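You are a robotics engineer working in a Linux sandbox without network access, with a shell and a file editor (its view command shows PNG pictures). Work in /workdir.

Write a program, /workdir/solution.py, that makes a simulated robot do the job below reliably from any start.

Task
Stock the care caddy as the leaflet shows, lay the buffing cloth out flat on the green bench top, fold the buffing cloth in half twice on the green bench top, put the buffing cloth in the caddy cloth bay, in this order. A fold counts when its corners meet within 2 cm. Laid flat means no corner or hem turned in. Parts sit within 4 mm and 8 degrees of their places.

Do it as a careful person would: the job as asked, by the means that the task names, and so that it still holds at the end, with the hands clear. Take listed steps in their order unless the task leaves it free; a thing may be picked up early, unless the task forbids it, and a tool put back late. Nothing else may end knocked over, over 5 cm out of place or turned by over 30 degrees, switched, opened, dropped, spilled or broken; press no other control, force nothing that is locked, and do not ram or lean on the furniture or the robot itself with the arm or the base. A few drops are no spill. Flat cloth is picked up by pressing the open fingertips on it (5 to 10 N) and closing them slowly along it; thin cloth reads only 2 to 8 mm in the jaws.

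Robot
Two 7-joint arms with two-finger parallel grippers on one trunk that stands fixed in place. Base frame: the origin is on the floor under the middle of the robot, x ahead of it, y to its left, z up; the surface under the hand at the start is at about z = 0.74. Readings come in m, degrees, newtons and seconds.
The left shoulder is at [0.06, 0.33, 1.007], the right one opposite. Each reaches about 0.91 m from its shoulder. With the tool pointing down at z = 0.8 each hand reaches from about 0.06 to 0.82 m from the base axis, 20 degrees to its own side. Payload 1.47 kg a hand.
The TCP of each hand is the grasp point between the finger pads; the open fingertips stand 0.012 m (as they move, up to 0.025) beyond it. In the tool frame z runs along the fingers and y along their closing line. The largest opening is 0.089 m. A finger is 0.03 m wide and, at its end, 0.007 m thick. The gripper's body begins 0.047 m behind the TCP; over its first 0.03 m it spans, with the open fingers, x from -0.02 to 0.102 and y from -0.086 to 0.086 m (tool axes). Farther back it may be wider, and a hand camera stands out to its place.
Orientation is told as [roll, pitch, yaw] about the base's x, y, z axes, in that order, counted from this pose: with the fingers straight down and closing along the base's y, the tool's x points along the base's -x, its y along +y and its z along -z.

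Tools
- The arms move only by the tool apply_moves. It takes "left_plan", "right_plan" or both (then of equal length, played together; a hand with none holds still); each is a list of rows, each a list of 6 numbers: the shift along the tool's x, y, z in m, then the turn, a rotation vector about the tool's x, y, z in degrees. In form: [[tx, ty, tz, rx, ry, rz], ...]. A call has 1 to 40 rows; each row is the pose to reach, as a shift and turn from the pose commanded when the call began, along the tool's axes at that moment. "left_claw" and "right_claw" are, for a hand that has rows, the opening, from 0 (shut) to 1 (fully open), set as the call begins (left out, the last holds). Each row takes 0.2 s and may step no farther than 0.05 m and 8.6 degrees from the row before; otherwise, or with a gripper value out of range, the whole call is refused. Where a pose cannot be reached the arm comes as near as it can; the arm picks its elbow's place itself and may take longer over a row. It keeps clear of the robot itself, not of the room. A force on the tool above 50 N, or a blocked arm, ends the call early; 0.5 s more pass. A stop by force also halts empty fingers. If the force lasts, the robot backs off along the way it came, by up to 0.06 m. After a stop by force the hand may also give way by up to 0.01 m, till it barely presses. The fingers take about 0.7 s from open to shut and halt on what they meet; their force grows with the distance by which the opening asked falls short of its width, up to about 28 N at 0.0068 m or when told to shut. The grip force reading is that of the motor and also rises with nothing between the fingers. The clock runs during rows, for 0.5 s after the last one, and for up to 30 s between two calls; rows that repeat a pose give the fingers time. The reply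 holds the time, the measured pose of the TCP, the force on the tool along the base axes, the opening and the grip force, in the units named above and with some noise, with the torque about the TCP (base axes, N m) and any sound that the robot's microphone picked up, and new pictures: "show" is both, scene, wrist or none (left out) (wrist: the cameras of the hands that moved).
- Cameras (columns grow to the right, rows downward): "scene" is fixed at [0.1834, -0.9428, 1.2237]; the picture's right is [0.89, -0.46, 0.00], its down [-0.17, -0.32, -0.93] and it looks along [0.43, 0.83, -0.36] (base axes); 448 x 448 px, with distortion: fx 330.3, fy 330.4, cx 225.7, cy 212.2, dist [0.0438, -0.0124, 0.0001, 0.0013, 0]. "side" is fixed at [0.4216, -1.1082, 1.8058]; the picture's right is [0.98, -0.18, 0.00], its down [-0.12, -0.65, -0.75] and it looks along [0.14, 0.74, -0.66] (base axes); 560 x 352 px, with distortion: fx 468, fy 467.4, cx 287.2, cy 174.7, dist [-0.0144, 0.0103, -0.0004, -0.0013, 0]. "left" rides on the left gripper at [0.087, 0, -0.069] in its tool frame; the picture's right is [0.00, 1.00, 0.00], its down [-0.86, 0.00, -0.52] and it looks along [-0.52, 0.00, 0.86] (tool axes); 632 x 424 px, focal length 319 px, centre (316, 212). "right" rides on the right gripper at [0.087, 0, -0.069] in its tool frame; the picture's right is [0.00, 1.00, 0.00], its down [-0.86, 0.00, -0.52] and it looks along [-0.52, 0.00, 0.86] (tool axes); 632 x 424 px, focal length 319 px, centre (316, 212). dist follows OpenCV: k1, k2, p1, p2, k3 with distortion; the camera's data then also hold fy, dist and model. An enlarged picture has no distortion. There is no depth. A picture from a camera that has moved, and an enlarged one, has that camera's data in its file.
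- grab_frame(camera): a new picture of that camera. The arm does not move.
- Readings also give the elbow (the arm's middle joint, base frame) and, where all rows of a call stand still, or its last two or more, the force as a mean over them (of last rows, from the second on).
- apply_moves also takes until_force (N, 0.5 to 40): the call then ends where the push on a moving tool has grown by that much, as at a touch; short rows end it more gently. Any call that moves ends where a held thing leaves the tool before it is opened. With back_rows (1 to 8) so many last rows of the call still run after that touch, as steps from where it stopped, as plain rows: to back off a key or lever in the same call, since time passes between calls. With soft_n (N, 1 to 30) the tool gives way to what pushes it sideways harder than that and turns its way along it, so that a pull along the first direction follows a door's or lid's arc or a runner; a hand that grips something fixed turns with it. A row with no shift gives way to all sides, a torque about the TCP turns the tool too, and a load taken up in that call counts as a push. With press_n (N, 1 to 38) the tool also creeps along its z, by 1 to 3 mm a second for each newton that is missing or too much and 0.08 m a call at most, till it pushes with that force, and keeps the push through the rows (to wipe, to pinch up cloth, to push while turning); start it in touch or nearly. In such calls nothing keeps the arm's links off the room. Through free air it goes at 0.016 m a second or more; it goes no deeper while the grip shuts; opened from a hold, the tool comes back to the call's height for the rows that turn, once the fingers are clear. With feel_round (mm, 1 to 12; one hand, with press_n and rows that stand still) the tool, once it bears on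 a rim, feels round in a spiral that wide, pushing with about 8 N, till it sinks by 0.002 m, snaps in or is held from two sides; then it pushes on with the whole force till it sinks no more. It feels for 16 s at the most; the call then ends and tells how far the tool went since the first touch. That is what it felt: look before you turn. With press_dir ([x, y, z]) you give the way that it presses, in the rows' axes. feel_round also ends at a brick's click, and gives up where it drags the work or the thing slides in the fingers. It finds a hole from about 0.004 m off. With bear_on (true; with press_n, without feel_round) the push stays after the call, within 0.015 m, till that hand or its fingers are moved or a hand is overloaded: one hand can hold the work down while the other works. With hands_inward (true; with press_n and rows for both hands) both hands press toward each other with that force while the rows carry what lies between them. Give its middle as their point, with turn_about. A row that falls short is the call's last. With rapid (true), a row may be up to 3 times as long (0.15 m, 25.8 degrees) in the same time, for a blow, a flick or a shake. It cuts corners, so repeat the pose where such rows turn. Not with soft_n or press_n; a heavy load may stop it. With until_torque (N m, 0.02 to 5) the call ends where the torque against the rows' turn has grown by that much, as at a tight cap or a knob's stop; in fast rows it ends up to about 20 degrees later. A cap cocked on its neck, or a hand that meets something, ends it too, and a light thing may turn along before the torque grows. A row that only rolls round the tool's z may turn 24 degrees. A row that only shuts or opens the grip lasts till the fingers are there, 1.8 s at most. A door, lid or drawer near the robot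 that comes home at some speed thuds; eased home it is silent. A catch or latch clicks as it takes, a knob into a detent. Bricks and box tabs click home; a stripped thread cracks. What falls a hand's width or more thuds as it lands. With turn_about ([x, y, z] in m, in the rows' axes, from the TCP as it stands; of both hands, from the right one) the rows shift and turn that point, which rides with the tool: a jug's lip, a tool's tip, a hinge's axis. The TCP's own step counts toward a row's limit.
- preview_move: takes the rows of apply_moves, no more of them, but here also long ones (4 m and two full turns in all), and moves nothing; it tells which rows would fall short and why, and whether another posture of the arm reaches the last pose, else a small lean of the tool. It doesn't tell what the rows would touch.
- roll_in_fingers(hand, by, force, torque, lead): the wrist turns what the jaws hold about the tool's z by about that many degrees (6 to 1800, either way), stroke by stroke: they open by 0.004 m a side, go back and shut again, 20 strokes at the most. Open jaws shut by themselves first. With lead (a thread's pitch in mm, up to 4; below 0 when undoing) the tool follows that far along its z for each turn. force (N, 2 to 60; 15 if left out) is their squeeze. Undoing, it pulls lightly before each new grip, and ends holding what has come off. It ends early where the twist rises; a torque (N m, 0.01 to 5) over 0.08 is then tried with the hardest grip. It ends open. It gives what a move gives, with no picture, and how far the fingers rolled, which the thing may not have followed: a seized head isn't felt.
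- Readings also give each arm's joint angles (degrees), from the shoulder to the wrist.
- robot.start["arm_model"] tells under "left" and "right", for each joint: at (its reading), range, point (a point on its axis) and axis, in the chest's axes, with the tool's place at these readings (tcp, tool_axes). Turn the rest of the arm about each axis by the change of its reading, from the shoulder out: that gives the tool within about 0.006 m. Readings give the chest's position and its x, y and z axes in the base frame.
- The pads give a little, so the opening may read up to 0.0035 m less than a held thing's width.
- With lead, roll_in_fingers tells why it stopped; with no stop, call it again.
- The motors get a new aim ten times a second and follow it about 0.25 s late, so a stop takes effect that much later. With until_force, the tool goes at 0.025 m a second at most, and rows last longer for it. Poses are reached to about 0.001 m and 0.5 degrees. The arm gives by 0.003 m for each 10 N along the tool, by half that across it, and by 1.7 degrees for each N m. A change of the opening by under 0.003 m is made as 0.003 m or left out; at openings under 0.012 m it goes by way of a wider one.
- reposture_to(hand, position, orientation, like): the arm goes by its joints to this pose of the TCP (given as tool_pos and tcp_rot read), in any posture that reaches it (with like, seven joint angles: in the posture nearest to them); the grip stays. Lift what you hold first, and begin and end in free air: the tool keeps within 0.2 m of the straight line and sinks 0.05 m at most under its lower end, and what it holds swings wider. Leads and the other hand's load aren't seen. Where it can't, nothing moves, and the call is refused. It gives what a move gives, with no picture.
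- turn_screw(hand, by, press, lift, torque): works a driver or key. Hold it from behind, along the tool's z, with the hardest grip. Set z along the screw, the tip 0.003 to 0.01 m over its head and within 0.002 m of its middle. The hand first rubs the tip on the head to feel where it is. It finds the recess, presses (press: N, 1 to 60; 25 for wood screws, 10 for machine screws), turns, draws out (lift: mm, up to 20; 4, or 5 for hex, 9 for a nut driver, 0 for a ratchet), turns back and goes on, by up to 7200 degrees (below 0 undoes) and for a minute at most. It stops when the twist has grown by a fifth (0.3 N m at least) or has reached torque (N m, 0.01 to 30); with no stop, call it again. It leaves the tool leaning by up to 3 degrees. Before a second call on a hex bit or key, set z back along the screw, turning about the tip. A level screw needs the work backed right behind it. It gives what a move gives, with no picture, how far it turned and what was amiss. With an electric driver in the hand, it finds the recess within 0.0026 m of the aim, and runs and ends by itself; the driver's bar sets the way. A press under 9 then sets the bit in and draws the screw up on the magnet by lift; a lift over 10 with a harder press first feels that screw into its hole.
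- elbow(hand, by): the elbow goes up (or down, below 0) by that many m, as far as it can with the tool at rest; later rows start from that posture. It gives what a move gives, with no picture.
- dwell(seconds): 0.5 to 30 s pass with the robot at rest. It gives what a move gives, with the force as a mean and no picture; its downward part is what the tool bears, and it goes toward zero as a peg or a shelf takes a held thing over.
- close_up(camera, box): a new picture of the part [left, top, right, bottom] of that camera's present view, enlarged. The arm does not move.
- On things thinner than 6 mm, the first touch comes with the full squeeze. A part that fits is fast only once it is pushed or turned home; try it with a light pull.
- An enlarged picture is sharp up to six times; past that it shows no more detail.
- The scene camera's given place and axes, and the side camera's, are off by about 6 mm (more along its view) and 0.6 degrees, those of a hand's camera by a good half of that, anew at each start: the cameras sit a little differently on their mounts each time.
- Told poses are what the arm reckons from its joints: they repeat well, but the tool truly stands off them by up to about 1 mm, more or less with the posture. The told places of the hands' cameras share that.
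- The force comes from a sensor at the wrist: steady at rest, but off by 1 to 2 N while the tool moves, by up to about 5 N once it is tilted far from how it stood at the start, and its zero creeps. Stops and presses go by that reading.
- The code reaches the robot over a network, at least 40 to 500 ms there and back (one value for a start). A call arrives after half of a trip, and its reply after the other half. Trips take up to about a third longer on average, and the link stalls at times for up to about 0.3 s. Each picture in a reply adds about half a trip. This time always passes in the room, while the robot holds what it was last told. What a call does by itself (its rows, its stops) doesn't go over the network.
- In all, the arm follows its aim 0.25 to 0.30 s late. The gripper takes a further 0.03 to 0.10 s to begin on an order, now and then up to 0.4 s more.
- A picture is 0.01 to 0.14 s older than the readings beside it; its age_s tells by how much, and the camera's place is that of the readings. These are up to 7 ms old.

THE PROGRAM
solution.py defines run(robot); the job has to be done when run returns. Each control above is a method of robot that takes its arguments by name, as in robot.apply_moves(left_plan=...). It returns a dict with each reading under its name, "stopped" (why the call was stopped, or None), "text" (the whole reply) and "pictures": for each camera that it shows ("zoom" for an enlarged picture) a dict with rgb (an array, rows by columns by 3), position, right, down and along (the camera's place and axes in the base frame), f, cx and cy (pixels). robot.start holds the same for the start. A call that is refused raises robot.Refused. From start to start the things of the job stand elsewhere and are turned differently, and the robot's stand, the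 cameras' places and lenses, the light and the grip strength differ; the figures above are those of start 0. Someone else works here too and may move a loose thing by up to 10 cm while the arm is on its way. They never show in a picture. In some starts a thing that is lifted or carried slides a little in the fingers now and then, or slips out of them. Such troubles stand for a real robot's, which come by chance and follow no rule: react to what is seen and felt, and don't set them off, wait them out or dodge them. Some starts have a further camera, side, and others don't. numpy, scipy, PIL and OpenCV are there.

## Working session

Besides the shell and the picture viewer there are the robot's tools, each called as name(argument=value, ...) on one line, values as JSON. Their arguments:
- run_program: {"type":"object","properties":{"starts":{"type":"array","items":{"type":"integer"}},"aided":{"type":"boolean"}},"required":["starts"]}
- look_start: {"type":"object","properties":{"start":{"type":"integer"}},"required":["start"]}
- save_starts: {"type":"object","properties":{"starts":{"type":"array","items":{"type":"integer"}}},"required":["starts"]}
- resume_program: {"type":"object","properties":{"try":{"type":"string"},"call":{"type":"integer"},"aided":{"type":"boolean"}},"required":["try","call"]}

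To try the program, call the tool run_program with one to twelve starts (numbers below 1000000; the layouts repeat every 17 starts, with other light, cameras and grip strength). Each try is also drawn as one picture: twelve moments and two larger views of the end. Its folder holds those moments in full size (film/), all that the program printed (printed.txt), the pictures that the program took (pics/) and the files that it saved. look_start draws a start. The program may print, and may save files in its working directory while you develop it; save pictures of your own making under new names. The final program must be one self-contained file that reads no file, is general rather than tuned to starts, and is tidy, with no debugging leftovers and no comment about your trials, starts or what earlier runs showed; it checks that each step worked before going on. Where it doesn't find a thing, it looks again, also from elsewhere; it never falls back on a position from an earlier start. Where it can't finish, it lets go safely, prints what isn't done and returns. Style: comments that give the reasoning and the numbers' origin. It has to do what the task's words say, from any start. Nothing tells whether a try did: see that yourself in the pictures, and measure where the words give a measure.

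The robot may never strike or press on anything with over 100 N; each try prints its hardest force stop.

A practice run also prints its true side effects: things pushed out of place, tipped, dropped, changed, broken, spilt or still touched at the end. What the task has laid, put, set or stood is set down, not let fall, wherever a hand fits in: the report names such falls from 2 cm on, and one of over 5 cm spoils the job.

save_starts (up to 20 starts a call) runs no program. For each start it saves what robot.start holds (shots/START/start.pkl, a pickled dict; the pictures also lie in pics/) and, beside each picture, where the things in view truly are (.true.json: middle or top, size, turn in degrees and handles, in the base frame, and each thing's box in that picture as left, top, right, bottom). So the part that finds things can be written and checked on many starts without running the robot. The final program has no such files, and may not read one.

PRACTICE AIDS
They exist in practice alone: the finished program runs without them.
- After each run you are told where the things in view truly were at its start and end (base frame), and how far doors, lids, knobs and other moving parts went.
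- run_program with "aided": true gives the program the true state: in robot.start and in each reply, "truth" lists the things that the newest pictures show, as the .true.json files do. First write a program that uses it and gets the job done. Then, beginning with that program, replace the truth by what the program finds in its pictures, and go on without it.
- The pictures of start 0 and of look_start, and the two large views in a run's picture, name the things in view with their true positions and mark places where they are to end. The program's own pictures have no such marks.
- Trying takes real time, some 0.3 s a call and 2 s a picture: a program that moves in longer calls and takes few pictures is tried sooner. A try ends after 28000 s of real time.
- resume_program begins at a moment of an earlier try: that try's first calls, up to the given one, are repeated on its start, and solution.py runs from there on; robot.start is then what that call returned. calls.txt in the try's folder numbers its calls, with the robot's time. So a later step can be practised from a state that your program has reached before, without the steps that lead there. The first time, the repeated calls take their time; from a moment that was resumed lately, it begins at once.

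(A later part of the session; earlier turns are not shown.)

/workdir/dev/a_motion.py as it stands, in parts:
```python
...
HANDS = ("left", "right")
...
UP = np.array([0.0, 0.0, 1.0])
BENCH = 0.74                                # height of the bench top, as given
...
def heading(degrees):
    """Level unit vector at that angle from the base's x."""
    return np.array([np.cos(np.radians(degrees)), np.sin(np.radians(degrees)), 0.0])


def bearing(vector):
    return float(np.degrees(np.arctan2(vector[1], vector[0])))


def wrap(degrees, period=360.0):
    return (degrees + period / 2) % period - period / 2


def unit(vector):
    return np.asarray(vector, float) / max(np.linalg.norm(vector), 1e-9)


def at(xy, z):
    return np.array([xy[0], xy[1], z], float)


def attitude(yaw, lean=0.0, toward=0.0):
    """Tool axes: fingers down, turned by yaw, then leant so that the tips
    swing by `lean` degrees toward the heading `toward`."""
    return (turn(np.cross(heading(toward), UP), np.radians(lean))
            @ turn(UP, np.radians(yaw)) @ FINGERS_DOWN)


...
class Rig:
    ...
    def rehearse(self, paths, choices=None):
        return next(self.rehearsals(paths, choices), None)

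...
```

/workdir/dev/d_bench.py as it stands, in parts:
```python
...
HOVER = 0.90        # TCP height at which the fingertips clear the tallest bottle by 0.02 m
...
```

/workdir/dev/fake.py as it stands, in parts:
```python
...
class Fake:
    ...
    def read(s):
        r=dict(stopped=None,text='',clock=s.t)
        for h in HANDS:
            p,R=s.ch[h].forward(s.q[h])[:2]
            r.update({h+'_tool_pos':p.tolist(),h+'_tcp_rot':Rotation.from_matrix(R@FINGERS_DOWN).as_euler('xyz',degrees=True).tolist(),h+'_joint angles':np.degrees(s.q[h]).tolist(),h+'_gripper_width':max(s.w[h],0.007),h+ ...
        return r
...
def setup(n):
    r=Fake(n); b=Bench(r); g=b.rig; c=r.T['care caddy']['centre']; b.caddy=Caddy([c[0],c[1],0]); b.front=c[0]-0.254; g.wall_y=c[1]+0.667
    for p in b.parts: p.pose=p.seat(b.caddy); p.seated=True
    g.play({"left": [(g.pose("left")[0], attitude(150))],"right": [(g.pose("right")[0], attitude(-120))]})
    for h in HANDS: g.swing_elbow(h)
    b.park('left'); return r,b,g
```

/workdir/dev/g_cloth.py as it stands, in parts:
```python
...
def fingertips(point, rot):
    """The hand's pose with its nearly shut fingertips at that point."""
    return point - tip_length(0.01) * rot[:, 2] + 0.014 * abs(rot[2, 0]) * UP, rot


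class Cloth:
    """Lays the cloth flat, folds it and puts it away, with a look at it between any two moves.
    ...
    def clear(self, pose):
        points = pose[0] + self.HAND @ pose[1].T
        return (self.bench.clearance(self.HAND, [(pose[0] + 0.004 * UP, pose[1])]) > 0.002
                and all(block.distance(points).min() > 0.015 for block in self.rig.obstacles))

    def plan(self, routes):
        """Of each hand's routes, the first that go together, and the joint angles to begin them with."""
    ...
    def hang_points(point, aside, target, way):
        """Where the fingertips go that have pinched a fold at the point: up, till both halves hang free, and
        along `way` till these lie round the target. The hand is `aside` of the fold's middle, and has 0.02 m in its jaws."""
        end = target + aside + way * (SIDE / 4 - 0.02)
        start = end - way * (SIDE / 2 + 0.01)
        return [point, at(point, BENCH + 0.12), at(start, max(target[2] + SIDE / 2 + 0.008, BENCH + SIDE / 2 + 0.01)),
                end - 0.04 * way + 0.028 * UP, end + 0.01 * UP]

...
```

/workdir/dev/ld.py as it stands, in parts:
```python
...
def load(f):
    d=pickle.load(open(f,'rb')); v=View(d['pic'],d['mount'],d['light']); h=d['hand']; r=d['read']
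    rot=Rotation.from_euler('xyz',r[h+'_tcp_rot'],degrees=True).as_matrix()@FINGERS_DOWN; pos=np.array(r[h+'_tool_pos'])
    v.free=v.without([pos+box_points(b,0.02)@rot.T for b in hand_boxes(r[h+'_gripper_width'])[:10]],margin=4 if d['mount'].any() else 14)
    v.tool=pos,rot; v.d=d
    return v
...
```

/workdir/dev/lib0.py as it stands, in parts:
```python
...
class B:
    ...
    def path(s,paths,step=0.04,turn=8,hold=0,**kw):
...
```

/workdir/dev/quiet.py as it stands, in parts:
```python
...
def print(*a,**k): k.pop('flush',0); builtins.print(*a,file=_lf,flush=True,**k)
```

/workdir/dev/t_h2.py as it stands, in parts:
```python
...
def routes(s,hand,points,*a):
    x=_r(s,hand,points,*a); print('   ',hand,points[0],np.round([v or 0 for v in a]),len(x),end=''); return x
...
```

```bash
cd /workdir; TOP=1 N=330 python3 dev/story.py 036/1:368:406 036/2:176:216 036/15:286:325 036/0:225:265; cat dev/ld.py; ls runs/036_start1 | head -30; ls runs/036_start1/film | head -20
```

```text
12
import sys,pickle,glob,json,time
exec(''.join(open(f'/workdir/dev/{n}.py').read() for n in ('a_motion','b_view','c_find')))
np.set_printoptions(precision=2,suppress=True,linewidth=170)
class FakeRobot: pass
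def shot(s):
    d=pickle.load(open(f'/workdir/shots/{s}/start.pkl','rb')); T={}
    for f in glob.glob(f'/workdir/shots/{s}/pics/*.true.json'):
        for t in json.load(open(f))['things']: T[t['name']]=t
    r=FakeRobot(); r.start=d; g=Rig(r)
    return g,[hand_view(g,h,d) for h in HANDS],T
def load(f):
    d=pickle.load(open(f,'rb')); v=View(d['pic'],d['mount'],d['light']); h=d['hand']; r=d['read']
    rot=Rotation.from_euler('xyz',r[h+'_tcp_rot'],degrees=True).as_matrix()@FINGERS_DOWN; pos=np.array(r[h+'_tool_pos'])
    v.free=v.without([pos+box_points(b,0.02)@rot.T for b in hand_boxes(r[h+'_gripper_width'])[:10]],margin=4 if d['mount'].any() else 14)
    v.tool=pos,rot; v.d=d
    return v
def montage(ims,cols,name='v/a.png',size=(500,336)):
    ims=[cv2.resize(i,size,interpolation=cv2.INTER_AREA) for i in ims]
    while len(ims)%cols: ims.append(ims[0]*0)
    cv2.imwrite(name,np.vstack([np.hstack(ims[k:k+cols]) for k in range(0,len(ims),cols)]))
exec(open('/workdir/dev/f_cloth.py').read())
def outline_of(v,z=BENCH+0.002):
    m=v.free.copy(); T=v.d['truth'].get('care caddy')
    cube=np.indices((2,2,2)).reshape(3,-1).T*2-1
    wood=v.without([np.array(T['centre'])+cube*[0.1,0.166,0.017]],base=np.ones_like(m))==0 if T else m<-1
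    p=Outline.paint(v,m,wood); return None if p is None else Outline(v,p,m,z)
def draw_outline(v,o,truth=None,size=500,span=0.42,c=None,marks=()):
    c=o.middle if c is None else c; k=size/span
    G=np.stack(np.meshgrid(c[0]+(size/2-np.arange(size))/k,c[1]+(size/2-np.arange(size))/k,indexing='ij'),-1); G=np.dstack([G,np.full((size,size),c[2])])
    im=np.ascontiguousarray(v.sample(v.rgb,v.project(G))[:,:,::-1]); P=lambda p:(int(round(size/2-(p[1]-c[1])*k)),int(round(size/2-(p[0]-c[0])*k)))
    if o is not None:
        for p in o.points[::4]: cv2.circle(im,P(p),0,(255,255,255),-1)
        for t in o.tips():
            cv2.line(im,P(t.point),P(t.point-0.012*t.inward),(0,0,255),1); cv2.putText(im,'%.2f'%t.merit if t.merit>0.02 else '',P(t.point-0.022*t.inward+(0,0.012,0)),0,0.42,(0,255,255),1)
    for i,p in enumerate(truth if truth is not None else []):
        q=v.onto(v.project(np.array(p)),c[2]); cv2.circle(im,P(q),5,(255,0,0),1); cv2.putText(im,str(i),(P(q)[0]+5,P(q)[1]+14),0,0.45,(255,0,0),1)
    for p in marks: cv2.drawMarker(im,P(p),(255,0,255),cv2.MARKER_CROSS,10,2)
    return im
calls.txt
film
film.png
log.txt
p000l.pkl
p000r.pkl
p007r.pkl
p009r.pkl
p011r.pkl
p014r.pkl
p016r.pkl
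p019r.pkl
p021r.pkl
p024r.pkl
p029r.pkl
p031r.pkl
p034r.pkl
p036r.pkl
p039r.pkl
p044r.pkl
p046r.pkl
p049r.pkl
p051r.pkl
p054r.pkl
p059r.pkl
p061r.pkl
p064r.pkl
p066r.pkl
p069r.pkl
p074r.pkl
00_0s.png
01_39s.png
02_89s.png
03_128s.png
04_186s.png
05_262s.png
06_405s.png
07_564s.png
08_699s.png
09_824s.png
10_1013s.png
11_1150s.png
```

View /workdir/v/a.png

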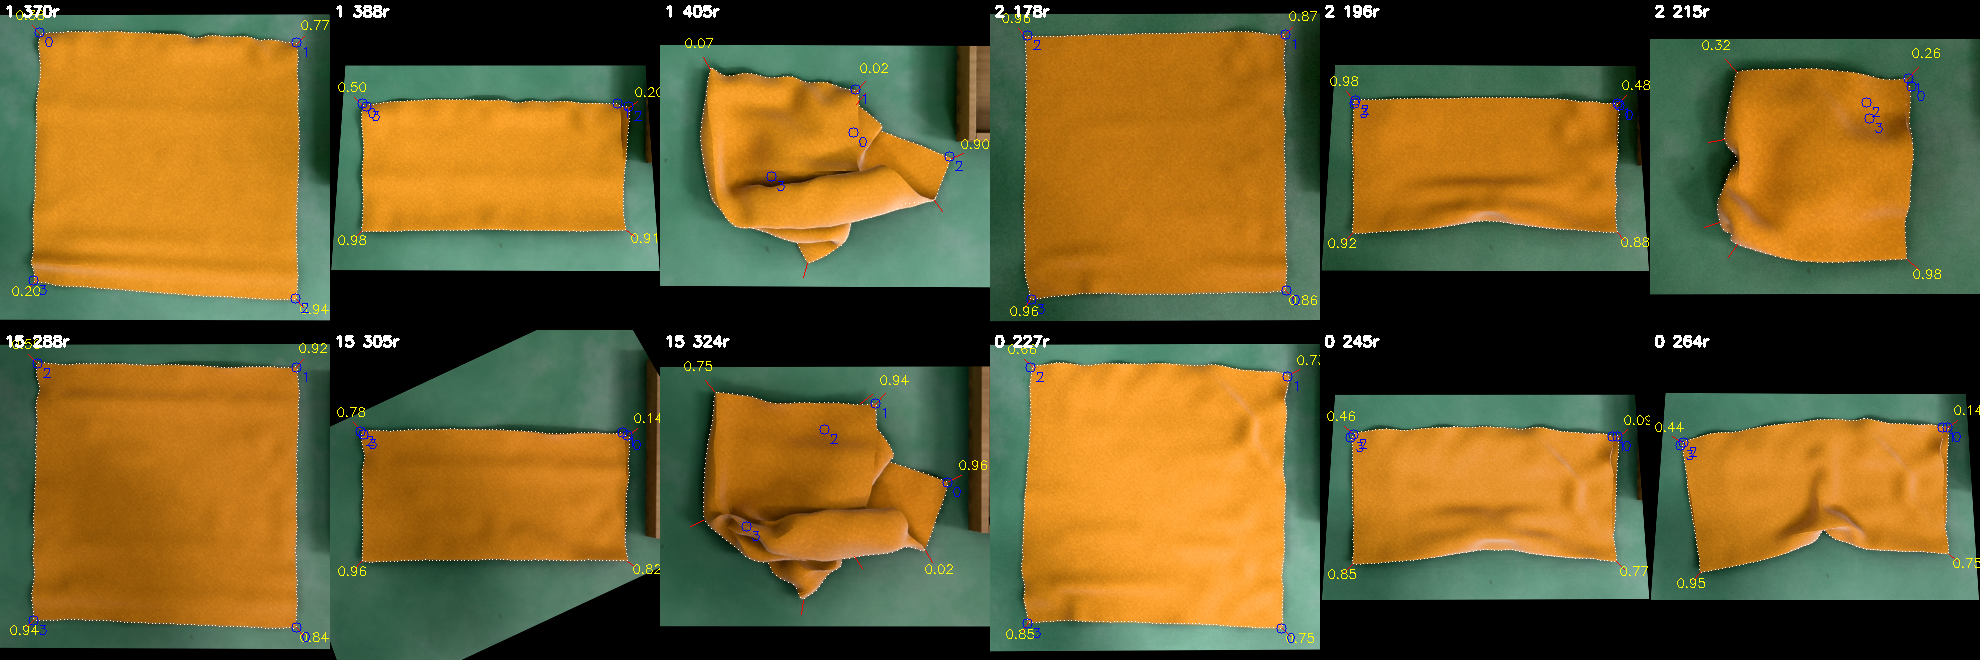

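```bash
cd /workdir; for s in 6 10 12; do echo == $s; grep -n "^   !\|ARMS\|With the" -B1 runs/036_start$s/log.txt | grep -v "^--" | sed -n 1,200p | cut -c1-210 | awk '/CLOTH/{f=1} {print}' | tail -14; grep "^cad" runs/036_start$s/log.txt; done
```

```text
== 6
137-#502 t=1085 pressed l[696, 298, 743] yaw270 ln0 sw-44 F[-1.2, -1.3, 4.3] w3.5 r[696, 25, 745] yaw270 ln10 sw-5 F[0.4, -0.6, 5.5] w3.5
138:   ! 504 right hand out of reach, approached as far as the arm can: row 1 (row 1: the arm is stretched; short by 0.0 m and 0.0 degrees)
139:   ! 505 right hand out of reach, approached as far as the arm can: row 1 (row 1: the arm is stretched; short by 0.007 m and 0.0 degrees)
140:   ! 506 right hand out of reach, approached as far as the arm can: row 3 (row 3: the arm is stretched; short by 0.009 m and 0.0 degrees)
cad [ 633.6 -202.1   -0.1] 0.07 [] 0.3850000000000008 0.478
== 10
74-#272 t=597 laid r[730, 25, 764] yaw225 ln10 sw-2 F[0.5, 2.9, 0.4] w3.5 l[731, 227, 761] yaw315 ln0 sw-56 F[0.0, -2.9, 0.0] w3.5
75:   ! 274 right hand out of reach, approached as far as the arm can: row 2 (row 2: the arm is stretched; short by 0.009 m and 0.0 degrees)
91-#327 t=724 laid r[730, 25, 763] yaw270 ln10 sw0 F[-0.1, -0.3, -0.1] w2.7 l[730, 286, 762] yaw270 ln0 sw-55 F[0.2, -0.1, 0.2] w10.8
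92:   ! 329 right hand out of reach, approached as far as the arm can: row 2 (row 2: the arm is stretched; short by 0.009 m and 0.0 degrees)
110-#394 t=894 laid r[729, 26, 763] yaw270 ln10 sw-3 F[-0.5, -0.6, 0.5] w2.7 l[729, 296, 763] yaw270 ln0 sw-50 F[0.3, -0.2, 0.5] w2.7
111:   ! 396 right hand out of reach, approached as far as the arm can: row 2 (row 2: the arm is stretched; short by 0.017 m and 0.0 degrees)
114-#414 t=954 shut r[734, 31, 749] yaw271 ln30 sw-17 F[-0.5, -0.3, 8.6] w6.7 l[730, 292, 743] yaw276 ln1 sw-53 F[0.4, -0.1, 7.4] w3.5
115:   ! 415 stopped in row 4 (right hand): the held thing left the tool; the commanded pose is now the measured one
118-#418 t=964 laid r[731, 26, 763] yaw270 ln10 sw-4 F[-0.1, -0.2, 0.2] w0.0 l[730, 292, 762] yaw270 ln0 sw-50 F[-0.1, 0.1, 0.0] w3.5
119:   ! 420 right hand out of reach, approached as far as the arm can: row 2 (row 2: the arm is stretched; short by 0.017 m and 0.0 degrees)
131-#458 t=1088 laid r[730, 27, 763] yaw270 ln10 sw-4 F[0.3, -0.3, 0.6] w3.2 l[730, 290, 762] yaw270 ln0 sw-53 F[-0.4, 0.5, -0.3] w9.7
132:   ! 463 stopped (right hand): the force on the tool passed its limit at 50 N (the readings are from after the stop); the commanded pose is now the measured one
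139-#478 t=1136 laid r[731, 27, 766] yaw270 ln10 sw-0 F[0.0, 0.1, 2.1] w3.2 l[730, 290, 763] yaw270 ln0 sw-52 F[-0.2, -0.1, 0.1] w1.9
140:   ! 480 right hand out of reach, approached as far as the arm can: row 3 (row 3: the arm is stretched; short by 0.017 m and 0.0 degrees)
cad [ 681.5 -200.5    0.3] 0.11 [] 0.4400000000000007 0.478
== 12
52-#217 t=428 laid r[580, 225, 764] yaw270 ln10 sw-1 F[-0.7, 0.2, 0.2] w2.9 l[580, 492, 762] yaw270 ln0 sw-40 F[0.2, 0.0, -0.2] w2.9
53:   ! 219 right hand out of reach, approached as far as the arm can: row 3 (row 3: the arm is stretched; short by 0.017 m and 0.0 degrees)
cad [533.1  -1.6  -0.1] 0.06 ['polish'] 0.2900000000000008 0.6779999999999999
```

```bash
cd /workdir; cat > dev/t_cm.py <<'E'
import sys,glob,pickle,os,numpy as np
for s in sys.argv[1:]:
    last=None
    for f in sorted(glob.glob(f'runs/{s.replace("/","_start")}/p*r.pkl')):
        t=pickle.load(open(f,'rb'))['truth'].get('care caddy')
        if t:
            c=np.array(t['centre'])
            if last is not None and np.linalg.norm(c-last)>0.001: print(s,os.path.basename(f),np.round((c-last)*1e3),c)
            last=c
E
python3 dev/t_cm.py 036/6 036/10 036/12 036/1; cat dev/fake.py dev/t_plan.py dev/res.py dev/mkres.py dev/x14.py
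```

```text
036/6 p175r.pkl [ 3. -4.  0.] [ 0.635 -0.206  0.757]
036/6 p485r.pkl [ -9. -34.   0.] [ 0.626 -0.24   0.757]
036/10 p162r.pkl [ -9. -64.   0.] [ 0.673 -0.266  0.757]
036/10 p466r.pkl [  4. -10.   0.] [ 0.677 -0.276  0.757]
036/12 p403r.pkl [  8. -28.   0.] [ 0.54  -0.03   0.757]
036/12 p517r.pkl [ 4. -7.  0.] [ 0.544 -0.037  0.757]
036/1 p322r.pkl [ 0. -2.  0.] [ 0.632 -0.204  0.757]
036/1 p471r.pkl [ 2. -1.  0.] [ 0.634 -0.205  0.757]
# kinematic stand-in for the robot, for trying plans offline
import sys,pickle,glob,json,time
exec(''.join(open(f).read() for f in sorted(glob.glob('/workdir/dev/[a-h]_*.py'))))
np.set_printoptions(precision=3,suppress=True,linewidth=170)
class Fake:
    def __init__(s,n):
        s.start=pickle.load(open(f'/workdir/shots/{n}/start.pkl','rb')); s.T={}
        for f in glob.glob(f'/workdir/shots/{n}/pics/*.true.json'):
            for t in json.load(open(f))['things']: s.T[t['name']]=t
        s.ch={h:Chain(s.start['arm_model'][h],np.array(s.start['chest position'])) for h in HANDS}
        s.q={h:np.radians(s.start[h+'_joint angles']) for h in HANDS}; s.w={h:0.089 for h in HANDS}; s.t=0; s.rep=0
    def read(s):
        r=dict(stopped=None,text='',clock=s.t)
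        for h in HANDS:
            p,R=s.ch[h].forward(s.q[h])[:2]
            r.update({h+'_tool_pos':p.tolist(),h+'_tcp_rot':Rotation.from_matrix(R@FINGERS_DOWN).as_euler('xyz',degrees=True).tolist(),h+'_joint angles':np.degrees(s.q[h]).tolist(),h+'_gripper_width':max(s.w[h],0.007),h+'_wrist_force':[0,0,0]})
        return r
    def apply_moves(s,**k):
        for h in HANDS:
            if h+'_plan' in k:
                p,R=s.ch[h].forward(s.q[h])[:2]; rows=k[h+'_plan']
                if k.get('until_force')==2.0: rows=rows[:3]
                for row in rows:
                    q=s.ch[h].solve(s.q[h],p+R@row[:3],R@Rotation.from_rotvec(row[3:],degrees=True).as_matrix(),rounds=20); s.q[h]=s.q[h] if q is None else q
                if h+'_claw' in k: s.w[h]=k[h+'_claw']*0.089
        s.t+=0.2*len(rows)+0.7
        return s.read()
    def reposture_to(s,hand,position,orientation,like):
        s.q[hand]=np.radians(like); s.t+=2; s.rep+=1; return s.read()
def setup(n):
    r=Fake(n); b=Bench(r); g=b.rig; c=r.T['care caddy']['centre']; b.caddy=Caddy([c[0],c[1],0]); b.front=c[0]-0.254; g.wall_y=c[1]+0.667
    for p in b.parts: p.pose=p.seat(b.caddy); p.seated=True
    g.play({"left": [(g.pose("left")[0], attitude(150))],"right": [(g.pose("right")[0], attitude(-120))]})
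    for h in HANDS: g.swing_elbow(h)
    b.park('left'); return r,b,g
exec(open('/workdir/dev/fake.py').read())
Cloth.variant=lambda s,k,d:d
def dbg(s,tag,hands,*a):
    if tag=='chose': print(' ',a[-1],end='')
    if tag=='stretched': print(' span%.2f'%(s.rig.pose('left')[0][1]-s.rig.pose('right')[0][1]),end='')
    if tag=='shut': print('  ',*[f"{h[0]}:yaw{bearing(-s.rig.pose(h)[1][:,0])%360:.0f} ln{np.degrees(np.arccos(-s.rig.pose(h)[1][2,2])):.0f} sw{np.degrees(Chain.swivel(s.rig.chain[h].forward(s.rig.joints()[h])[2])):.0f}" for h in hands],end='')
Cloth.debug=dbg
def mk(poly,only=None):
    c=np.mean(poly,0); R=attitude(180); v=View(dict(rgb=np.full((600,600,3),100,np.uint8),f=600,cx=300,cy=300,position=at(c,1.24),right=[0,-1,0],down=[-1,0,0],along=[0,0,-1]))
    px=np.zeros((600,600),np.uint8); cv2.fillPoly(px,[v.project(np.array([at(p,BENCH) for p in poly])).round().astype(np.int32)],1)
    o=Outline(v,px,v.free,BENCH+0.002); T=o.tips()
    if only is not None: T=[t for t in T if min(np.linalg.norm(t.point-poly[i]) for i in only)<0.02]
    o.tips=lambda:T; return o
_prep=Rig.prepare
def prep(g,paths):
    x=_prep(g,paths)
    if len(paths)==2 and not x:
        J=g.joints(); print('prep',x,round(g.room(J,paths),4),[np.degrees(q).round() for q in J.values()])
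        rows=g.rows({h:g.pose(h) for h in paths},paths,0.05,12.)
        for ps in zip(*rows.values()):
            J=dict(J,**{h:g.chain[h].solve(J[h],*p) for h,p in zip(rows,ps)})
            if any(q is None for q in J.values()): print('unreach',ps); break
            print('   ',[(p[0]*1000).round() for p in ps],[round(np.degrees(Chain.swivel(g.chain[h].forward(J[h])[2]))) for h in J],round(g.slack(J,rows),2),round(g.room(J,rows),4),np.degrees(J['left']).round())
    return x
Rig.prepare=prep
for n in map(int,sys.argv[1:]):
    r,b,g=setup(n); c=Cloth(b); print('\nstart',n,round(c.front,3),round(c.right,3),end='')
    def look():
        b.park('left'); P=c.viewpoint(c.spot); b.travel('right',P); print(' view',(P[0]+P[1]@CAMERA_AT-c.spot)[:2].round(2),end='')
    def step(name,f):
        t=time.time(); t1=r.t; k=r.rep; print('\n ',name,end='')
        try: look(); x=f()
        except Failed as e: print(' FAILED',e,end=''); c.holding=[]
        else: print(' ->',x,end='')
        print(f' cpu{time.time()-t:.1f} sim{r.t-t1:.0f} rep{r.rep-k}',end='')
    h=at(r.T['buffing cloth']['centre'],BENCH); m=c.middle; S=SIDE/2
    H=[h+(0.03,0.12,0),h+(-0.06,0.02,0),h+(-0.02,-0.1,0),h+(0.06,-0.02,0)]
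    step('heap',lambda:c.lay_out(mk(H)))
    step('trail',lambda:c.trail(mk(H),H))
    C=[m+(-S,S,0),m+(-S,-S,0),m+(S,-S,0),m+(S,S,0)]
    for nm,only in (('near',(0,1)),('far',(2,3)),('left',(0,3)),('right',(1,2))): step(nm,lambda:c.lay_out(mk(C,only)))
    step('fold1',lambda:c.first_fold(mk(C)))
    step('fold2',lambda:c.second_fold(mk([m+(0,S,0),m+(0,-S,0),C[2],C[3]])))
    c.spine=heading(90) if c.spine is None else c.spine; c.spot=m
    step('bay',lambda:c.put_away(mk([m,m+(0,-S,0),C[2],m+(S,0,0)])))

def resumed(robot):
    b=Bench.__new__(Bench); g=b.rig=Rig(robot); b.steps=leaflet_steps(); b.parts=sum(b.steps,[])
    b.caddy=Caddy([0.532,-0.202,np.radians(0.0)]); b.front=0.278; g.wall_y=0.465
    b.leaflet=np.array([0.7560000000000003, -0.08799999999999963, 0.37401914291880917]); g.obstacles=Leaflet.blocks(b.leaflet); g.mount['right']=np.array([-0.0037793254936984945, 0.002228697612893456, 0.003484925975288879, -0.0022024294160156283, -0.0021986987802941173, -0.0020480123172380094]); g.hasside=True
    g.call('dwell',seconds=0.5)
    for p in b.parts: p.pose=p.seat(b.caddy); p.seated=True
    return b
# mkres.py RUN_startS -> dev/res.py : a bench as that run knew it
exec(open('/workdir/dev/ld.py').read())
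run=sys.argv[1].replace('/','_start'); n=int(run.split('start')[1])
d=pickle.load(open(sorted(glob.glob(f'runs/{run}/p*r.pkl'))[-1],'rb')); c=d['truth']['care caddy']
g,vs,T=shot(n%17); lf=Leaflet.find(vs); c0=T['care caddy']['centre']
open('/workdir/dev/res.py','w').write(f'''
def resumed(robot):
    b=Bench.__new__(Bench); g=b.rig=Rig(robot); b.steps=leaflet_steps(); b.parts=sum(b.steps,[])
    b.caddy=Caddy([{c['centre'][0]},{c['centre'][1]},np.radians({c['yaw']+90})]); b.front={c0[0]-0.254}; g.wall_y={c0[1]+0.667}
    b.leaflet=np.array({lf.tolist()}); g.obstacles=Leaflet.blocks(b.leaflet); g.mount['right']=np.array({d['mount'].tolist()}); g.hasside=True
    g.call('dwell',seconds=0.5)
    for p in b.parts: p.pose=p.seat(b.caddy); p.seated=True
    return b
''')
def show(c):
    o=c.look(); c.debug('sides',[],o); return o
WRIST=('shut',)
def run(robot):
    b=resumed(robot); g=b.rig; c=Cloth(b); c.spot=c.middle; c.folds=1
    o=show(c); q=o.quadrangle()[0]; b.park('right'); c.open=1
    along=unit(max((q[i+1]-q[i]+q[i-2]-q[i-1] for i in (0,1)),key=np.linalg.norm)); m=q.mean(0)
    for k,(press,bite) in enumerate(((2,0.045),(3,0.045),(4,0.045),(5,0.045),(7,0.045),(4,0.035),(7,0.035),(3,0.06))):
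        p=at(m+along*(0.1-0.028*k)*np.sign(along[1]),BENCH); cl=bearing(along)+90
        plan=c.plan({'left':c.routes('left',[p],cl)})
        c.press_on(*plan,bite=bite,press=press); g.grip('left',0.0,rows=5,press_n=press); print(press,bite); c.debug('shut',['left'])
        g.grip('left',bite,rows=5,press_n=press); c.lift_off()
    show(c)
    print('rt',time.time()-g.t0,time.strftime('%X'))
```

```bash
cd /workdir; grep -n "^#1[3-6][0-9]" runs/036_start10/log.txt | cut -c1-220; echo; grep -n "^#4[5-8][0-9]" runs/036_start6/log.txt | cut -c1-220; echo; grep -n "^#3[7-9][0-9]\|^#40[0-5]" runs/036_start12/log.txt | cut -c1-220; sed -n 133,165p runs/036_start10/calls.txt | cut -c1-200; sed -n 460,466p runs/036_start10/calls.txt | cut -c1-200
```

```text
32:#130 t=217 over l[729, 300, 777] yaw270 ln10 sw-44 F[-0.4, -1.2, 0.1] w4.3 r[730, 26, 782] yaw270 ln30 sw-8 F[0.4, 0.8, 0.0] w7.3
33:#131 t=218 laid r[729, 26, 769] yaw270 ln30 sw-9 F[0.1, 1.6, -0.2] w7.3 l[730, 299, 764] yaw270 ln10 sw-44 F[-0.2, -1.6, 0.4] w4.3
34:#140 t=230 LOOK folds=None open=0.58 whole=True sides [285, 274, 197, 219] stray 51 mid [697, 149] truth [[544, 140, 748], [752, 11, 741], [715, 132, 742], [755, 294, 742]] 0.56 0.783
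35:#140 t=230 chose [544, 140, 742] [770, -3, 742] [968, 0, 0] [90, 1, 250, 0]
36:#148 t=254 shut r[738, 23, 747] yaw238 ln20 sw-31 F[-3.3, 3.2, 3.2] w7.3 l[582, 128, 742] yaw228 ln0 sw-57 F[4.3, -2.9, 2.6] w3.2
37:#150 t=259 stretched l[480, 217, 1034] yaw179 ln1 sw-44 F[0.2, -3.2, 0.6] w2.7 r[476, 31, 1034] yaw180 ln0 sw-8 F[0.6, 3.2, 0.2] w6.7
38:#151 t=262 over l[730, 222, 777] yaw180 ln0 sw-49 F[-0.7, -8.7, 0.6] w4.1 r[729, 30, 780] yaw180 ln10 sw-16 F[1.0, 8.7, 0.5] w7.6
39:#152 t=264 laid r[730, 28, 764] yaw180 ln10 sw-15 F[1.3, 10.6, -0.1] w7.6 l[730, 219, 761] yaw180 ln0 sw-49 F[-0.9, -10.5, 0.6] w2.4
41:#165 t=286 LOOK folds=None open=0.59 whole=True sides [223, 195, 252, 238] stray 23 mid [715, 41] truth [[787, 167, 742], [766, -55, 752], [615, -22, 749], [600, 149, 750]] 0.59 0.765
42:#166 t=312 trail [615, 116, 740]

123:#451 t=957 stretched l[753, 290, 1032] yaw270 ln10 sw-44 F[-0.6, -0.8, -0.6] w2.9 r[754, 27, 1030] yaw273 ln30 sw3 F[0.8, -0.3, -1.1] w2.4
124:#452 t=961 over l[483, 288, 759] yaw270 ln0 sw-25 F[-0.5, -0.5, -0.8] w2.9 r[485, 24, 758] yaw270 ln0 sw1 F[0.5, 0.2, 0.2] w2.4
125:#454 t=963 pressed l[487, 287, 742] yaw270 ln0 sw-26 F[-1.4, -0.8, 6.4] w2.9 r[485, 26, 747] yaw270 ln1 sw1 F[-0.7, -0.3, 5.7] w2.4
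126:#464 t=979 LOOK folds=None open=0.95 whole=True sides [270, 292, 291, 298] stray 24 mid [571, 159] truth [[424, 8, 741], [697, 47, 766], [700, 315, 742], [412, 287, 745]] 0.94 0.766
127:#464 t=979 chose [413, 289, 742] [426, 10, 742] [938, 845, 802] [0, 1, 250, 0]
128:#471 t=1012 shut r[462, 24, 742] yaw266 ln1 sw-0 F[-1.4, 0.2, 7.8] w3.3 l[450, 281, 742] yaw278 ln0 sw-41 F[-0.8, -0.5, 6.7] w2.4
129:#473 t=1016 stretched l[425, 291, 1031] yaw270 ln0 sw-49 F[-0.3, -1.6, -0.8] w2.4 r[426, 25, 1029] yaw270 ln0 sw-1 F[0.1, 1.7, 0.1] w2.9
130:#474 t=1020 over l[676, 287, 777] yaw270 ln0 sw-46 F[-0.5, -0.3, -1.1] w2.4 r[676, 24, 777] yaw270 ln0 sw-1 F[0.2, 0.5, 1.0] w2.9
131:#475 t=1021 laid r[674, 24, 761] yaw270 ln0 sw-1 F[0.5, 0.6, 0.1] w2.9 l[675, 287, 762] yaw270 ln0 sw-46 F[-0.3, -0.5, -0.7] w2.4
132:#486 t=1044 LOOK folds=None open=0.86 whole=True sides [296, 260, 296, 245] stray 23 mid [580, 168] truth [[676, 13, 743], [463, 62, 741], [461, 323, 741], [666, 300, 759]] 0.85 0.759
133:#486 t=1044 chose [708, 308, 742] [707, 10, 742] [230, 896, 228] [0, 1, 270, 1]

95:#371 t=791 pressed l[391, 490, 743] yaw270 ln0 sw-31 F[0.9, -0.2, 4.8] w3.3 r[391, 226, 743] yaw270 ln0 sw-2 F[-0.3, 0.8, 5.3] w2.4
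96:#381 t=807 LOOK folds=None open=0.78 whole=True sides [214, 284, 248, 300] stray 15 mid [468, 352] truth [[585, 216, 742], [349, 222, 745], [381, 500, 741], [569, 512, 741]] 0.79 0.763
97:#381 t=807 chose [571, 513, 742] [587, 216, 742] [946, 890, 862] [0, 1, 250, 0]
98:#388 t=829 shut r[555, 233, 745] yaw268 ln11 sw-7 F[-1.4, 0.6, 7.0] w10.8 l[540, 496, 742] yaw274 ln1 sw-43 F[0.5, 0.8, 7.5] w2.9
99:#390 t=836 stretched l[330, 499, 1032] yaw270 ln1 sw-48 F[0.8, -1.1, -0.5] w2.9 r[330, 225, 1026] yaw270 ln0 sw-5 F[0.6, 1.2, 0.0] w10.8
100:#391 t=840 over l[581, 498, 775] yaw270 ln0 sw-42 F[0.7, -0.9, -0.7] w2.9 r[580, 225, 777] yaw271 ln10 sw-5 F[0.1, 0.9, 0.5] w10.8
101:#392 t=840 laid r[580, 224, 764] yaw270 ln10 sw-5 F[0.0, 0.0, 0.5] w10.8 l[580, 495, 763] yaw270 ln0 sw-43 F[0.9, 0.0, -0.4] w2.9
133 220.7 s apply_moves
134 221.8 s apply_moves
135 223.0 s reposture_to
136 226.3 s apply_moves
137 227.7 s apply_moves
138 230.4 s apply_moves
139 230.6 s grab_frame
140 230.9 s close_up
141 237.1 s apply_moves
142 238.4 s reposture_to
143 239.6 s reposture_to
144 242.5 s apply_moves
145 244.2 s apply_moves
146 245.7 s apply_moves
147 247.2 s apply_moves
148 253.7 s apply_moves
149 257.6 s apply_moves
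150 258.8 s apply_moves
151 262.5 s apply_moves
152 263.9 s apply_moves
153 266.0 s apply_moves
154 267.5 s apply_moves
155 269.0 s apply_moves
156 272.7 s apply_moves
157 276.9 s reposture_to
158 278.0 s reposture_to
159 279.4 s reposture_to
160 280.7 s apply_moves
161 283.6 s apply_moves
162 283.8 s grab_frame
163 285.7 s apply_moves
164 285.9 s grab_frame
165 286.2 s close_up
460 1092.8 s apply_moves
461 1094.1 s apply_moves
462 1098.1 s apply_moves
463 1101.0 s reposture_to
464 1104.2 s apply_moves
465 1107.0 s apply_moves
466 1107.2 s grab_frame
```

```bash
cd /workdir; cp -r dev dev_bak4; cat > dev/t_f2.py <<'E'
exec(open('/workdir/dev/fake.py').read())
Cloth.variant=lambda s,k,d:d
def paths_for(c,ends,target,way,leans,yaws):
    L,R=ends; al=unit(L-R); half=np.linalg.norm(L-R)/2
    al1=np.cross(way,UP); al1*=np.sign(al1@al); turned=wrap(bearing(al1)-bearing(al)); out={}
    for hand,p,side,lean,flip in zip(HANDS,ends,(1,-1),leans,yaws):
        pts=c.hang_points(p,side*half*al1,target,way); poses=[]
        for i,q in enumerate([at(p,HOVER-0.04)]+pts):
            by=turned*np.clip((i-1)/2,0,1); toward=bearing(-side*al)+by
            poses.append(fingertips(q,attitude(toward+flip,lean,toward)))
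        out[hand]=poses
    return out
for n in map(int,sys.argv[1:]):
    r,b,g=setup(n); c=Cloth(b); print('\nstart',n,round(c.front,3),round(c.right,3))
    for ang in (0,30,45,60,90,-45,180):   # bearing of left hand from right hand
        mid=np.array([c.near+0.075+0.1*abs(np.sin(np.radians(2*ang)))*0.5+(0.07 if ang==90 else 0),c.middle[1],BENCH]); al=heading(ang); ends=(mid+0.057*al,mid-0.057*al); res=[]
        for leans in ((15,15),(5,25),(25,5),(0,35),(20,20),(-10,40)):
            ok=''
            for w in (1,-1):
                for yaws in ((0,0),(0,180),(180,0),(180,180)):
                    P=paths_for(c,ends,at((c.near+0.1,c.right+0.15),BENCH),w*np.cross(al,UP),leans,yaws)
                    if all(c.clear(p) for pp in P.values() for p in pp) and g.rehearse(P) is not None: ok+=f'{"+-"[w<0]}{yaws[0]//180}{yaws[1]//180}'; break
            res.append(f'{leans}:{ok}')
        print(ang,*res)
E
time python3 dev/t_f2.py 0 10 12
```

```text
start 0 0.278 -0.036
0 (15, 15): (5, 25): (25, 5): (0, 35): (20, 20):+00-00 (-10, 40):
30 (15, 15):-00 (5, 25):+00-00 (25, 5):-00 (0, 35):-00 (20, 20):+00-00 (-10, 40):
45 (15, 15):+00 (5, 25):+00-00 (25, 5): (0, 35):+00-00 (20, 20):+00 (-10, 40):+00-00
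60 (15, 15): (5, 25): (25, 5): (0, 35):+00 (20, 20): (-10, 40):+00
90 (15, 15):+00-00 (5, 25):+00-00 (25, 5):-00 (0, 35):+00-00 (20, 20):+00-00 (-10, 40):+00-00
-45 (15, 15): (5, 25): (25, 5): (0, 35): (20, 20): (-10, 40):
180 (15, 15): (5, 25): (25, 5): (0, 35): (20, 20): (-10, 40):

start 10 0.428 -0.036
0 (15, 15): (5, 25):-00 (25, 5): (0, 35): (20, 20): (-10, 40):
30 (15, 15):+00 (5, 25):+00-00 (25, 5): (0, 35):+00-00 (20, 20):+00 (-10, 40):+00-00
45 (15, 15): (5, 25): (25, 5): (0, 35):+00-00 (20, 20): (-10, 40):+00
60 (15, 15):-00 (5, 25):-00 (25, 5): (0, 35):+00-00 (20, 20):-00 (-10, 40):-00
90 (15, 15):+00-00 (5, 25):+00-00 (25, 5):+00 (0, 35):+00-00 (20, 20):+00-00 (-10, 40):+00-00
-45 (15, 15): (5, 25): (25, 5): (0, 35): (20, 20): (-10, 40):
180 (15, 15): (5, 25): (25, 5): (0, 35): (20, 20): (-10, 40):

start 12 0.278 0.164
0 (15, 15): (5, 25):-00 (25, 5): (0, 35):-00 (20, 20): (-10, 40):
30 (15, 15):+00-00 (5, 25):+00-00 (25, 5):-00 (0, 35):+00-00 (20, 20):+00-00 (-10, 40):+00-00
45 (15, 15):+00-00 (5, 25):+00-00 (25, 5): (0, 35):+00-00 (20, 20):+00-00 (-10, 40):+00-00
60 (15, 15): (5, 25): (25, 5): (0, 35):+00 (20, 20): (-10, 40):-00
90 (15, 15):+00-00 (5, 25):+00-00 (25, 5): (0, 35):+00-00 (20, 20):+00-00 (-10, 40):+00-00
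-45 (15, 15): (5, 25): (25, 5): (0, 35): (20, 20): (-10, 40):
180 (15, 15): (5, 25): (25, 5): (0, 35): (20, 20): (-10, 40):
real	1m19.534s
user	1m19.069s
sys	0m0.345s
```

```bash
cd /workdir; cat > dev/t_f1.py <<'E'
exec(open('/workdir/dev/t_f2.py').read().split('for n in map')[0])
for n in map(int,sys.argv[1:]):
    r,b,g=setup(n); c=Cloth(b); print('\nstart',n,round(c.front,3),round(c.right,3))
    for ang,end in ((0,0),(90,0),(90,120),(90,30),(180,180),(90,180)):   # bearing of left hand from right hand
        mid=c.middle+(0.005,0,0); al=heading(ang); ends=(mid+0.131*al,mid-0.131*al); res=[]
        for leans in ((0,0),(-10,0),(-20,0),(-20,10),(-30,0),(0,-15),(0,15)):
            ok=''
            for w in (1,-1):
                for yaws in ((0,0),(0,180),(180,0),(180,180)):
                    L,R=ends; al1=heading(end); turned=end-ang; P={}; way=w*heading(end+90); tg=at((c.near+0.147*abs(al1[0])+0.09*abs(al1[1]),c.right+0.17),BENCH)
                    for hand,p,side,lean,flip in zip(HANDS,ends,(1,-1),leans,yaws):
                        pts=c.hang_points(p,side*0.131*al1,tg,way); poses=[]
                        for i,q in enumerate([at(p,HOVER-0.04)]+pts):
                            by=turned*np.clip((i-1)/2,0,1); toward=bearing(-side*al)+by
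                            poses.append(fingertips(q,attitude(toward+flip,lean,toward)))
                        P[hand]=poses
                    if all(c.clear(p) for pp in P.values() for p in pp) and g.rehearse(P,choices=4) is not None: ok+=f'{"+-"[w<0]}{yaws[0]//180}{yaws[1]//180}'; break
            res.append(f'{leans}:{ok}')
        print((ang,end),*res)
E
(python3 dev/t_f1.py 0 10 > /tmp/a.txt &  python3 dev/t_f1.py 12 15 11 > /tmp/b.txt; wait); cat /tmp/a.txt /tmp/b.txt
```

```text
start 0 0.278 -0.036
(0, 0) (0, 0): (-10, 0): (-20, 0): (-20, 10): (-30, 0): (0, -15): (0, 15):+00
(90, 0) (0, 0): (-10, 0): (-20, 0): (-20, 10): (-30, 0): (0, -15): (0, 15):
(90, 120) (0, 0):-00 (-10, 0):-00 (-20, 0):-00 (-20, 10):-00 (-30, 0): (0, -15):-01 (0, 15):-00
(90, 30) (0, 0):+01 (-10, 0): (-20, 0): (-20, 10): (-30, 0): (0, -15): (0, 15):+01-01
(180, 180) (0, 0): (-10, 0): (-20, 0): (-20, 10): (-30, 0): (0, -15):-10 (0, 15):
(90, 180) (0, 0): (-10, 0): (-20, 0): (-20, 10): (-30, 0): (0, -15): (0, 15):

start 10 0.428 -0.036
(0, 0) (0, 0): (-10, 0): (-20, 0): (-20, 10): (-30, 0): (0, -15): (0, 15):
(90, 0) (0, 0): (-10, 0): (-20, 0): (-20, 10): (-30, 0): (0, -15): (0, 15):
(90, 120) (0, 0): (-10, 0): (-20, 0): (-20, 10): (-30, 0): (0, -15): (0, 15):
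(90, 30) (0, 0): (-10, 0): (-20, 0): (-20, 10): (-30, 0): (0, -15): (0, 15):
(180, 180) (0, 0): (-10, 0): (-20, 0): (-20, 10): (-30, 0): (0, -15): (0, 15):
(90, 180) (0, 0): (-10, 0): (-20, 0): (-20, 10): (-30, 0): (0, -15): (0, 15):

start 12 0.278 0.164
(0, 0) (0, 0): (-10, 0): (-20, 0): (-20, 10): (-30, 0): (0, -15): (0, 15):
(90, 0) (0, 0): (-10, 0): (-20, 0): (-20, 10): (-30, 0): (0, -15): (0, 15):
(90, 120) (0, 0): (-10, 0): (-20, 0): (-20, 10): (-30, 0): (0, -15): (0, 15):
(90, 30) (0, 0): (-10, 0): (-20, 0): (-20, 10): (-30, 0): (0, -15): (0, 15):+01
(180, 180) (0, 0): (-10, 0): (-20, 0): (-20, 10): (-30, 0): (0, -15): (0, 15):
(90, 180) (0, 0): (-10, 0): (-20, 0): (-20, 10): (-30, 0): (0, -15): (0, 15):

start 15 0.228 0.014
(0, 0) (0, 0): (-10, 0): (-20, 0): (-20, 10): (-30, 0): (0, -15): (0, 15):
(90, 0) (0, 0): (-10, 0): (-20, 0): (-20, 10): (-30, 0): (0, -15): (0, 15):
(90, 120) (0, 0):-00 (-10, 0):-00 (-20, 0):-00 (-20, 10):-00 (-30, 0): (0, -15):-00 (0, 15):-00
(90, 30) (0, 0): (-10, 0): (-20, 0): (-20, 10): (-30, 0): (0, -15): (0, 15):
(180, 180) (0, 0): (-10, 0): (-20, 0): (-20, 10): (-30, 0): (0, -15): (0, 15):
(90, 180) (0, 0): (-10, 0): (-20, 0): (-20, 10): (-30, 0): (0, -15): (0, 15):

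start 11 0.378 0.064
(0, 0) (0, 0): (-10, 0): (-20, 0): (-20, 10): (-30, 0): (0, -15): (0, 15):
(90, 0) (0, 0): (-10, 0): (-20, 0): (-20, 10): (-30, 0): (0, -15): (0, 15):
(90, 120) (0, 0): (-10, 0): (-20, 0): (-20, 10): (-30, 0): (0, -15): (0, 15):
(90, 30) (0, 0): (-10, 0): (-20, 0): (-20, 10): (-30, 0): (0, -15): (0, 15):
(180, 180) (0, 0): (-10, 0): (-20, 0): (-20, 10): (-30, 0): (0, -15): (0, 15):
(90, 180) (0, 0): (-10, 0): (-20, 0): (-20, 10): (-30, 0): (0, -15): (0, 15):
```

```bash
cd /workdir; cat > dev/t_f3.py <<'E'
exec(open('/workdir/dev/t_f2.py').read().split('for n in map')[0])
for n in map(int,sys.argv[1:]):
    r,b,g=setup(n); c=Cloth(b); print('\nstart',n,round(c.front,3),round(c.right,3))
    ctr=at((c.near+0.125,c.right+0.18),BENCH)
    for ang,end in ((90,75),(90,60),(90,45),(90,105),(90,115)):
        mid=c.middle+(0.005,0,0); al=heading(ang); ends=(mid+0.131*al,mid-0.131*al); res=[]
        for w in (1,-1):
            ok=''
            for yaws in ((0,0),(0,180),(180,0),(180,180)):
                L,R=ends; al1=heading(end); turned=end-ang; way=w*heading(end+90)
                P=c.plan({hand:c.routes(hand,c.hang_points(p,side*0.131*al1,ctr,way),ang+90,turned) for hand,p,side in zip(HANDS,ends,(1,-1))})
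                if P is not None: ok='ok'
                break
            res.append(f'{w}:{ok}')
        a2=end+90 if end<90 else end-90; al=heading(a2); ends=(ctr+0.057*al,ctr-0.057*al)
        for leans in ((15,15),(5,25),(25,5),(20,20),(0,35),(35,0)):
            ok=''
            for w in (1,-1):
                P=paths_for(c,ends,ctr,w*np.cross(al,UP),leans,(0,0))
                if all(c.clear(p) for pp in P.values() for p in pp) and g.rehearse(P) is not None: ok+="+-"[w<0]
            res.append(f'{leans}:{ok}')
        print(end,a2,*res,flush=True)
E
(python3 dev/t_f3.py 0 10 1 > /tmp/a.txt &  python3 dev/t_f3.py 12 15 11 > /tmp/b.txt; wait); cat /tmp/a.txt /tmp/b.txt
```

```text
start 0 0.278 -0.036
75 165 1:ok -1:ok (15, 15): (5, 25): (25, 5): (20, 20): (0, 35): (35, 0):
60 150 1:ok -1:ok (15, 15): (5, 25): (25, 5): (20, 20): (0, 35): (35, 0):
45 135 1:ok -1:ok (15, 15):+ (5, 25):+ (25, 5):+ (20, 20):+ (0, 35):+ (35, 0):+
105 15 1:ok -1:ok (15, 15): (5, 25):- (25, 5): (20, 20):+- (0, 35): (35, 0):-
115 25 1:ok -1:ok (15, 15):- (5, 25):- (25, 5):- (20, 20):+- (0, 35):- (35, 0):+-

start 10 0.428 -0.036
75 165 1:ok -1:ok (15, 15): (5, 25): (25, 5): (20, 20): (0, 35): (35, 0):
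60 150 1:ok -1:ok (15, 15): (5, 25): (25, 5): (20, 20): (0, 35): (35, 0):
45 135 1:ok -1:ok (15, 15): (5, 25): (25, 5): (20, 20): (0, 35): (35, 0):
105 15 1:ok -1:ok (15, 15): (5, 25): (25, 5): (20, 20): (0, 35):- (35, 0):
115 25 1:ok -1: (15, 15): (5, 25):- (25, 5): (20, 20):+ (0, 35):+- (35, 0):

start 1 0.378 -0.036
75 165 1:ok -1:ok (15, 15): (5, 25): (25, 5): (20, 20): (0, 35): (35, 0):
60 150 1:ok -1:ok (15, 15): (5, 25): (25, 5): (20, 20): (0, 35): (35, 0):
45 135 1:ok -1:ok (15, 15): (5, 25): (25, 5): (20, 20): (0, 35): (35, 0):
105 15 1:ok -1:ok (15, 15): (5, 25): (25, 5): (20, 20):+ (0, 35):- (35, 0):
115 25 1:ok -1:ok (15, 15):- (5, 25):- (25, 5): (20, 20):+- (0, 35):+- (35, 0):

start 12 0.278 0.164
75 165 1:ok -1:ok (15, 15): (5, 25): (25, 5): (20, 20): (0, 35): (35, 0):
60 150 1:ok -1:ok (15, 15): (5, 25): (25, 5): (20, 20): (0, 35): (35, 0):
45 135 1:ok -1:ok (15, 15): (5, 25): (25, 5): (20, 20): (0, 35): (35, 0):
105 15 1:ok -1:ok (15, 15): (5, 25):- (25, 5): (20, 20):- (0, 35):- (35, 0):
115 25 1:ok -1:ok (15, 15):- (5, 25):- (25, 5): (20, 20):- (0, 35):+- (35, 0):

start 15 0.228 0.014
75 165 1:ok -1:ok (15, 15): (5, 25): (25, 5): (20, 20): (0, 35): (35, 0):
60 150 1:ok -1:ok (15, 15): (5, 25): (25, 5):+ (20, 20): (0, 35): (35, 0):
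45 135 1:ok -1: (15, 15):+ (5, 25):+ (25, 5):+ (20, 20):+ (0, 35):+ (35, 0):
105 15 1:ok -1:ok (15, 15): (5, 25): (25, 5): (20, 20):- (0, 35): (35, 0):
115 25 1:ok -1:ok (15, 15):- (5, 25):- (25, 5): (20, 20):- (0, 35):- (35, 0):-

start 11 0.378 0.064
75 165 1:ok -1:ok (15, 15): (5, 25): (25, 5): (20, 20): (0, 35): (35, 0):
60 150 1:ok -1:ok (15, 15): (5, 25): (25, 5): (20, 20): (0, 35): (35, 0):
45 135 1:ok -1:ok (15, 15): (5, 25): (25, 5): (20, 20): (0, 35): (35, 0):
105 15 1:ok -1:ok (15, 15):- (5, 25):- (25, 5):- (20, 20):+- (0, 35):+- (35, 0):
115 25 1:ok -1: (15, 15):+- (5, 25):+- (25, 5):- (20, 20):+- (0, 35):- (35, 0):
```

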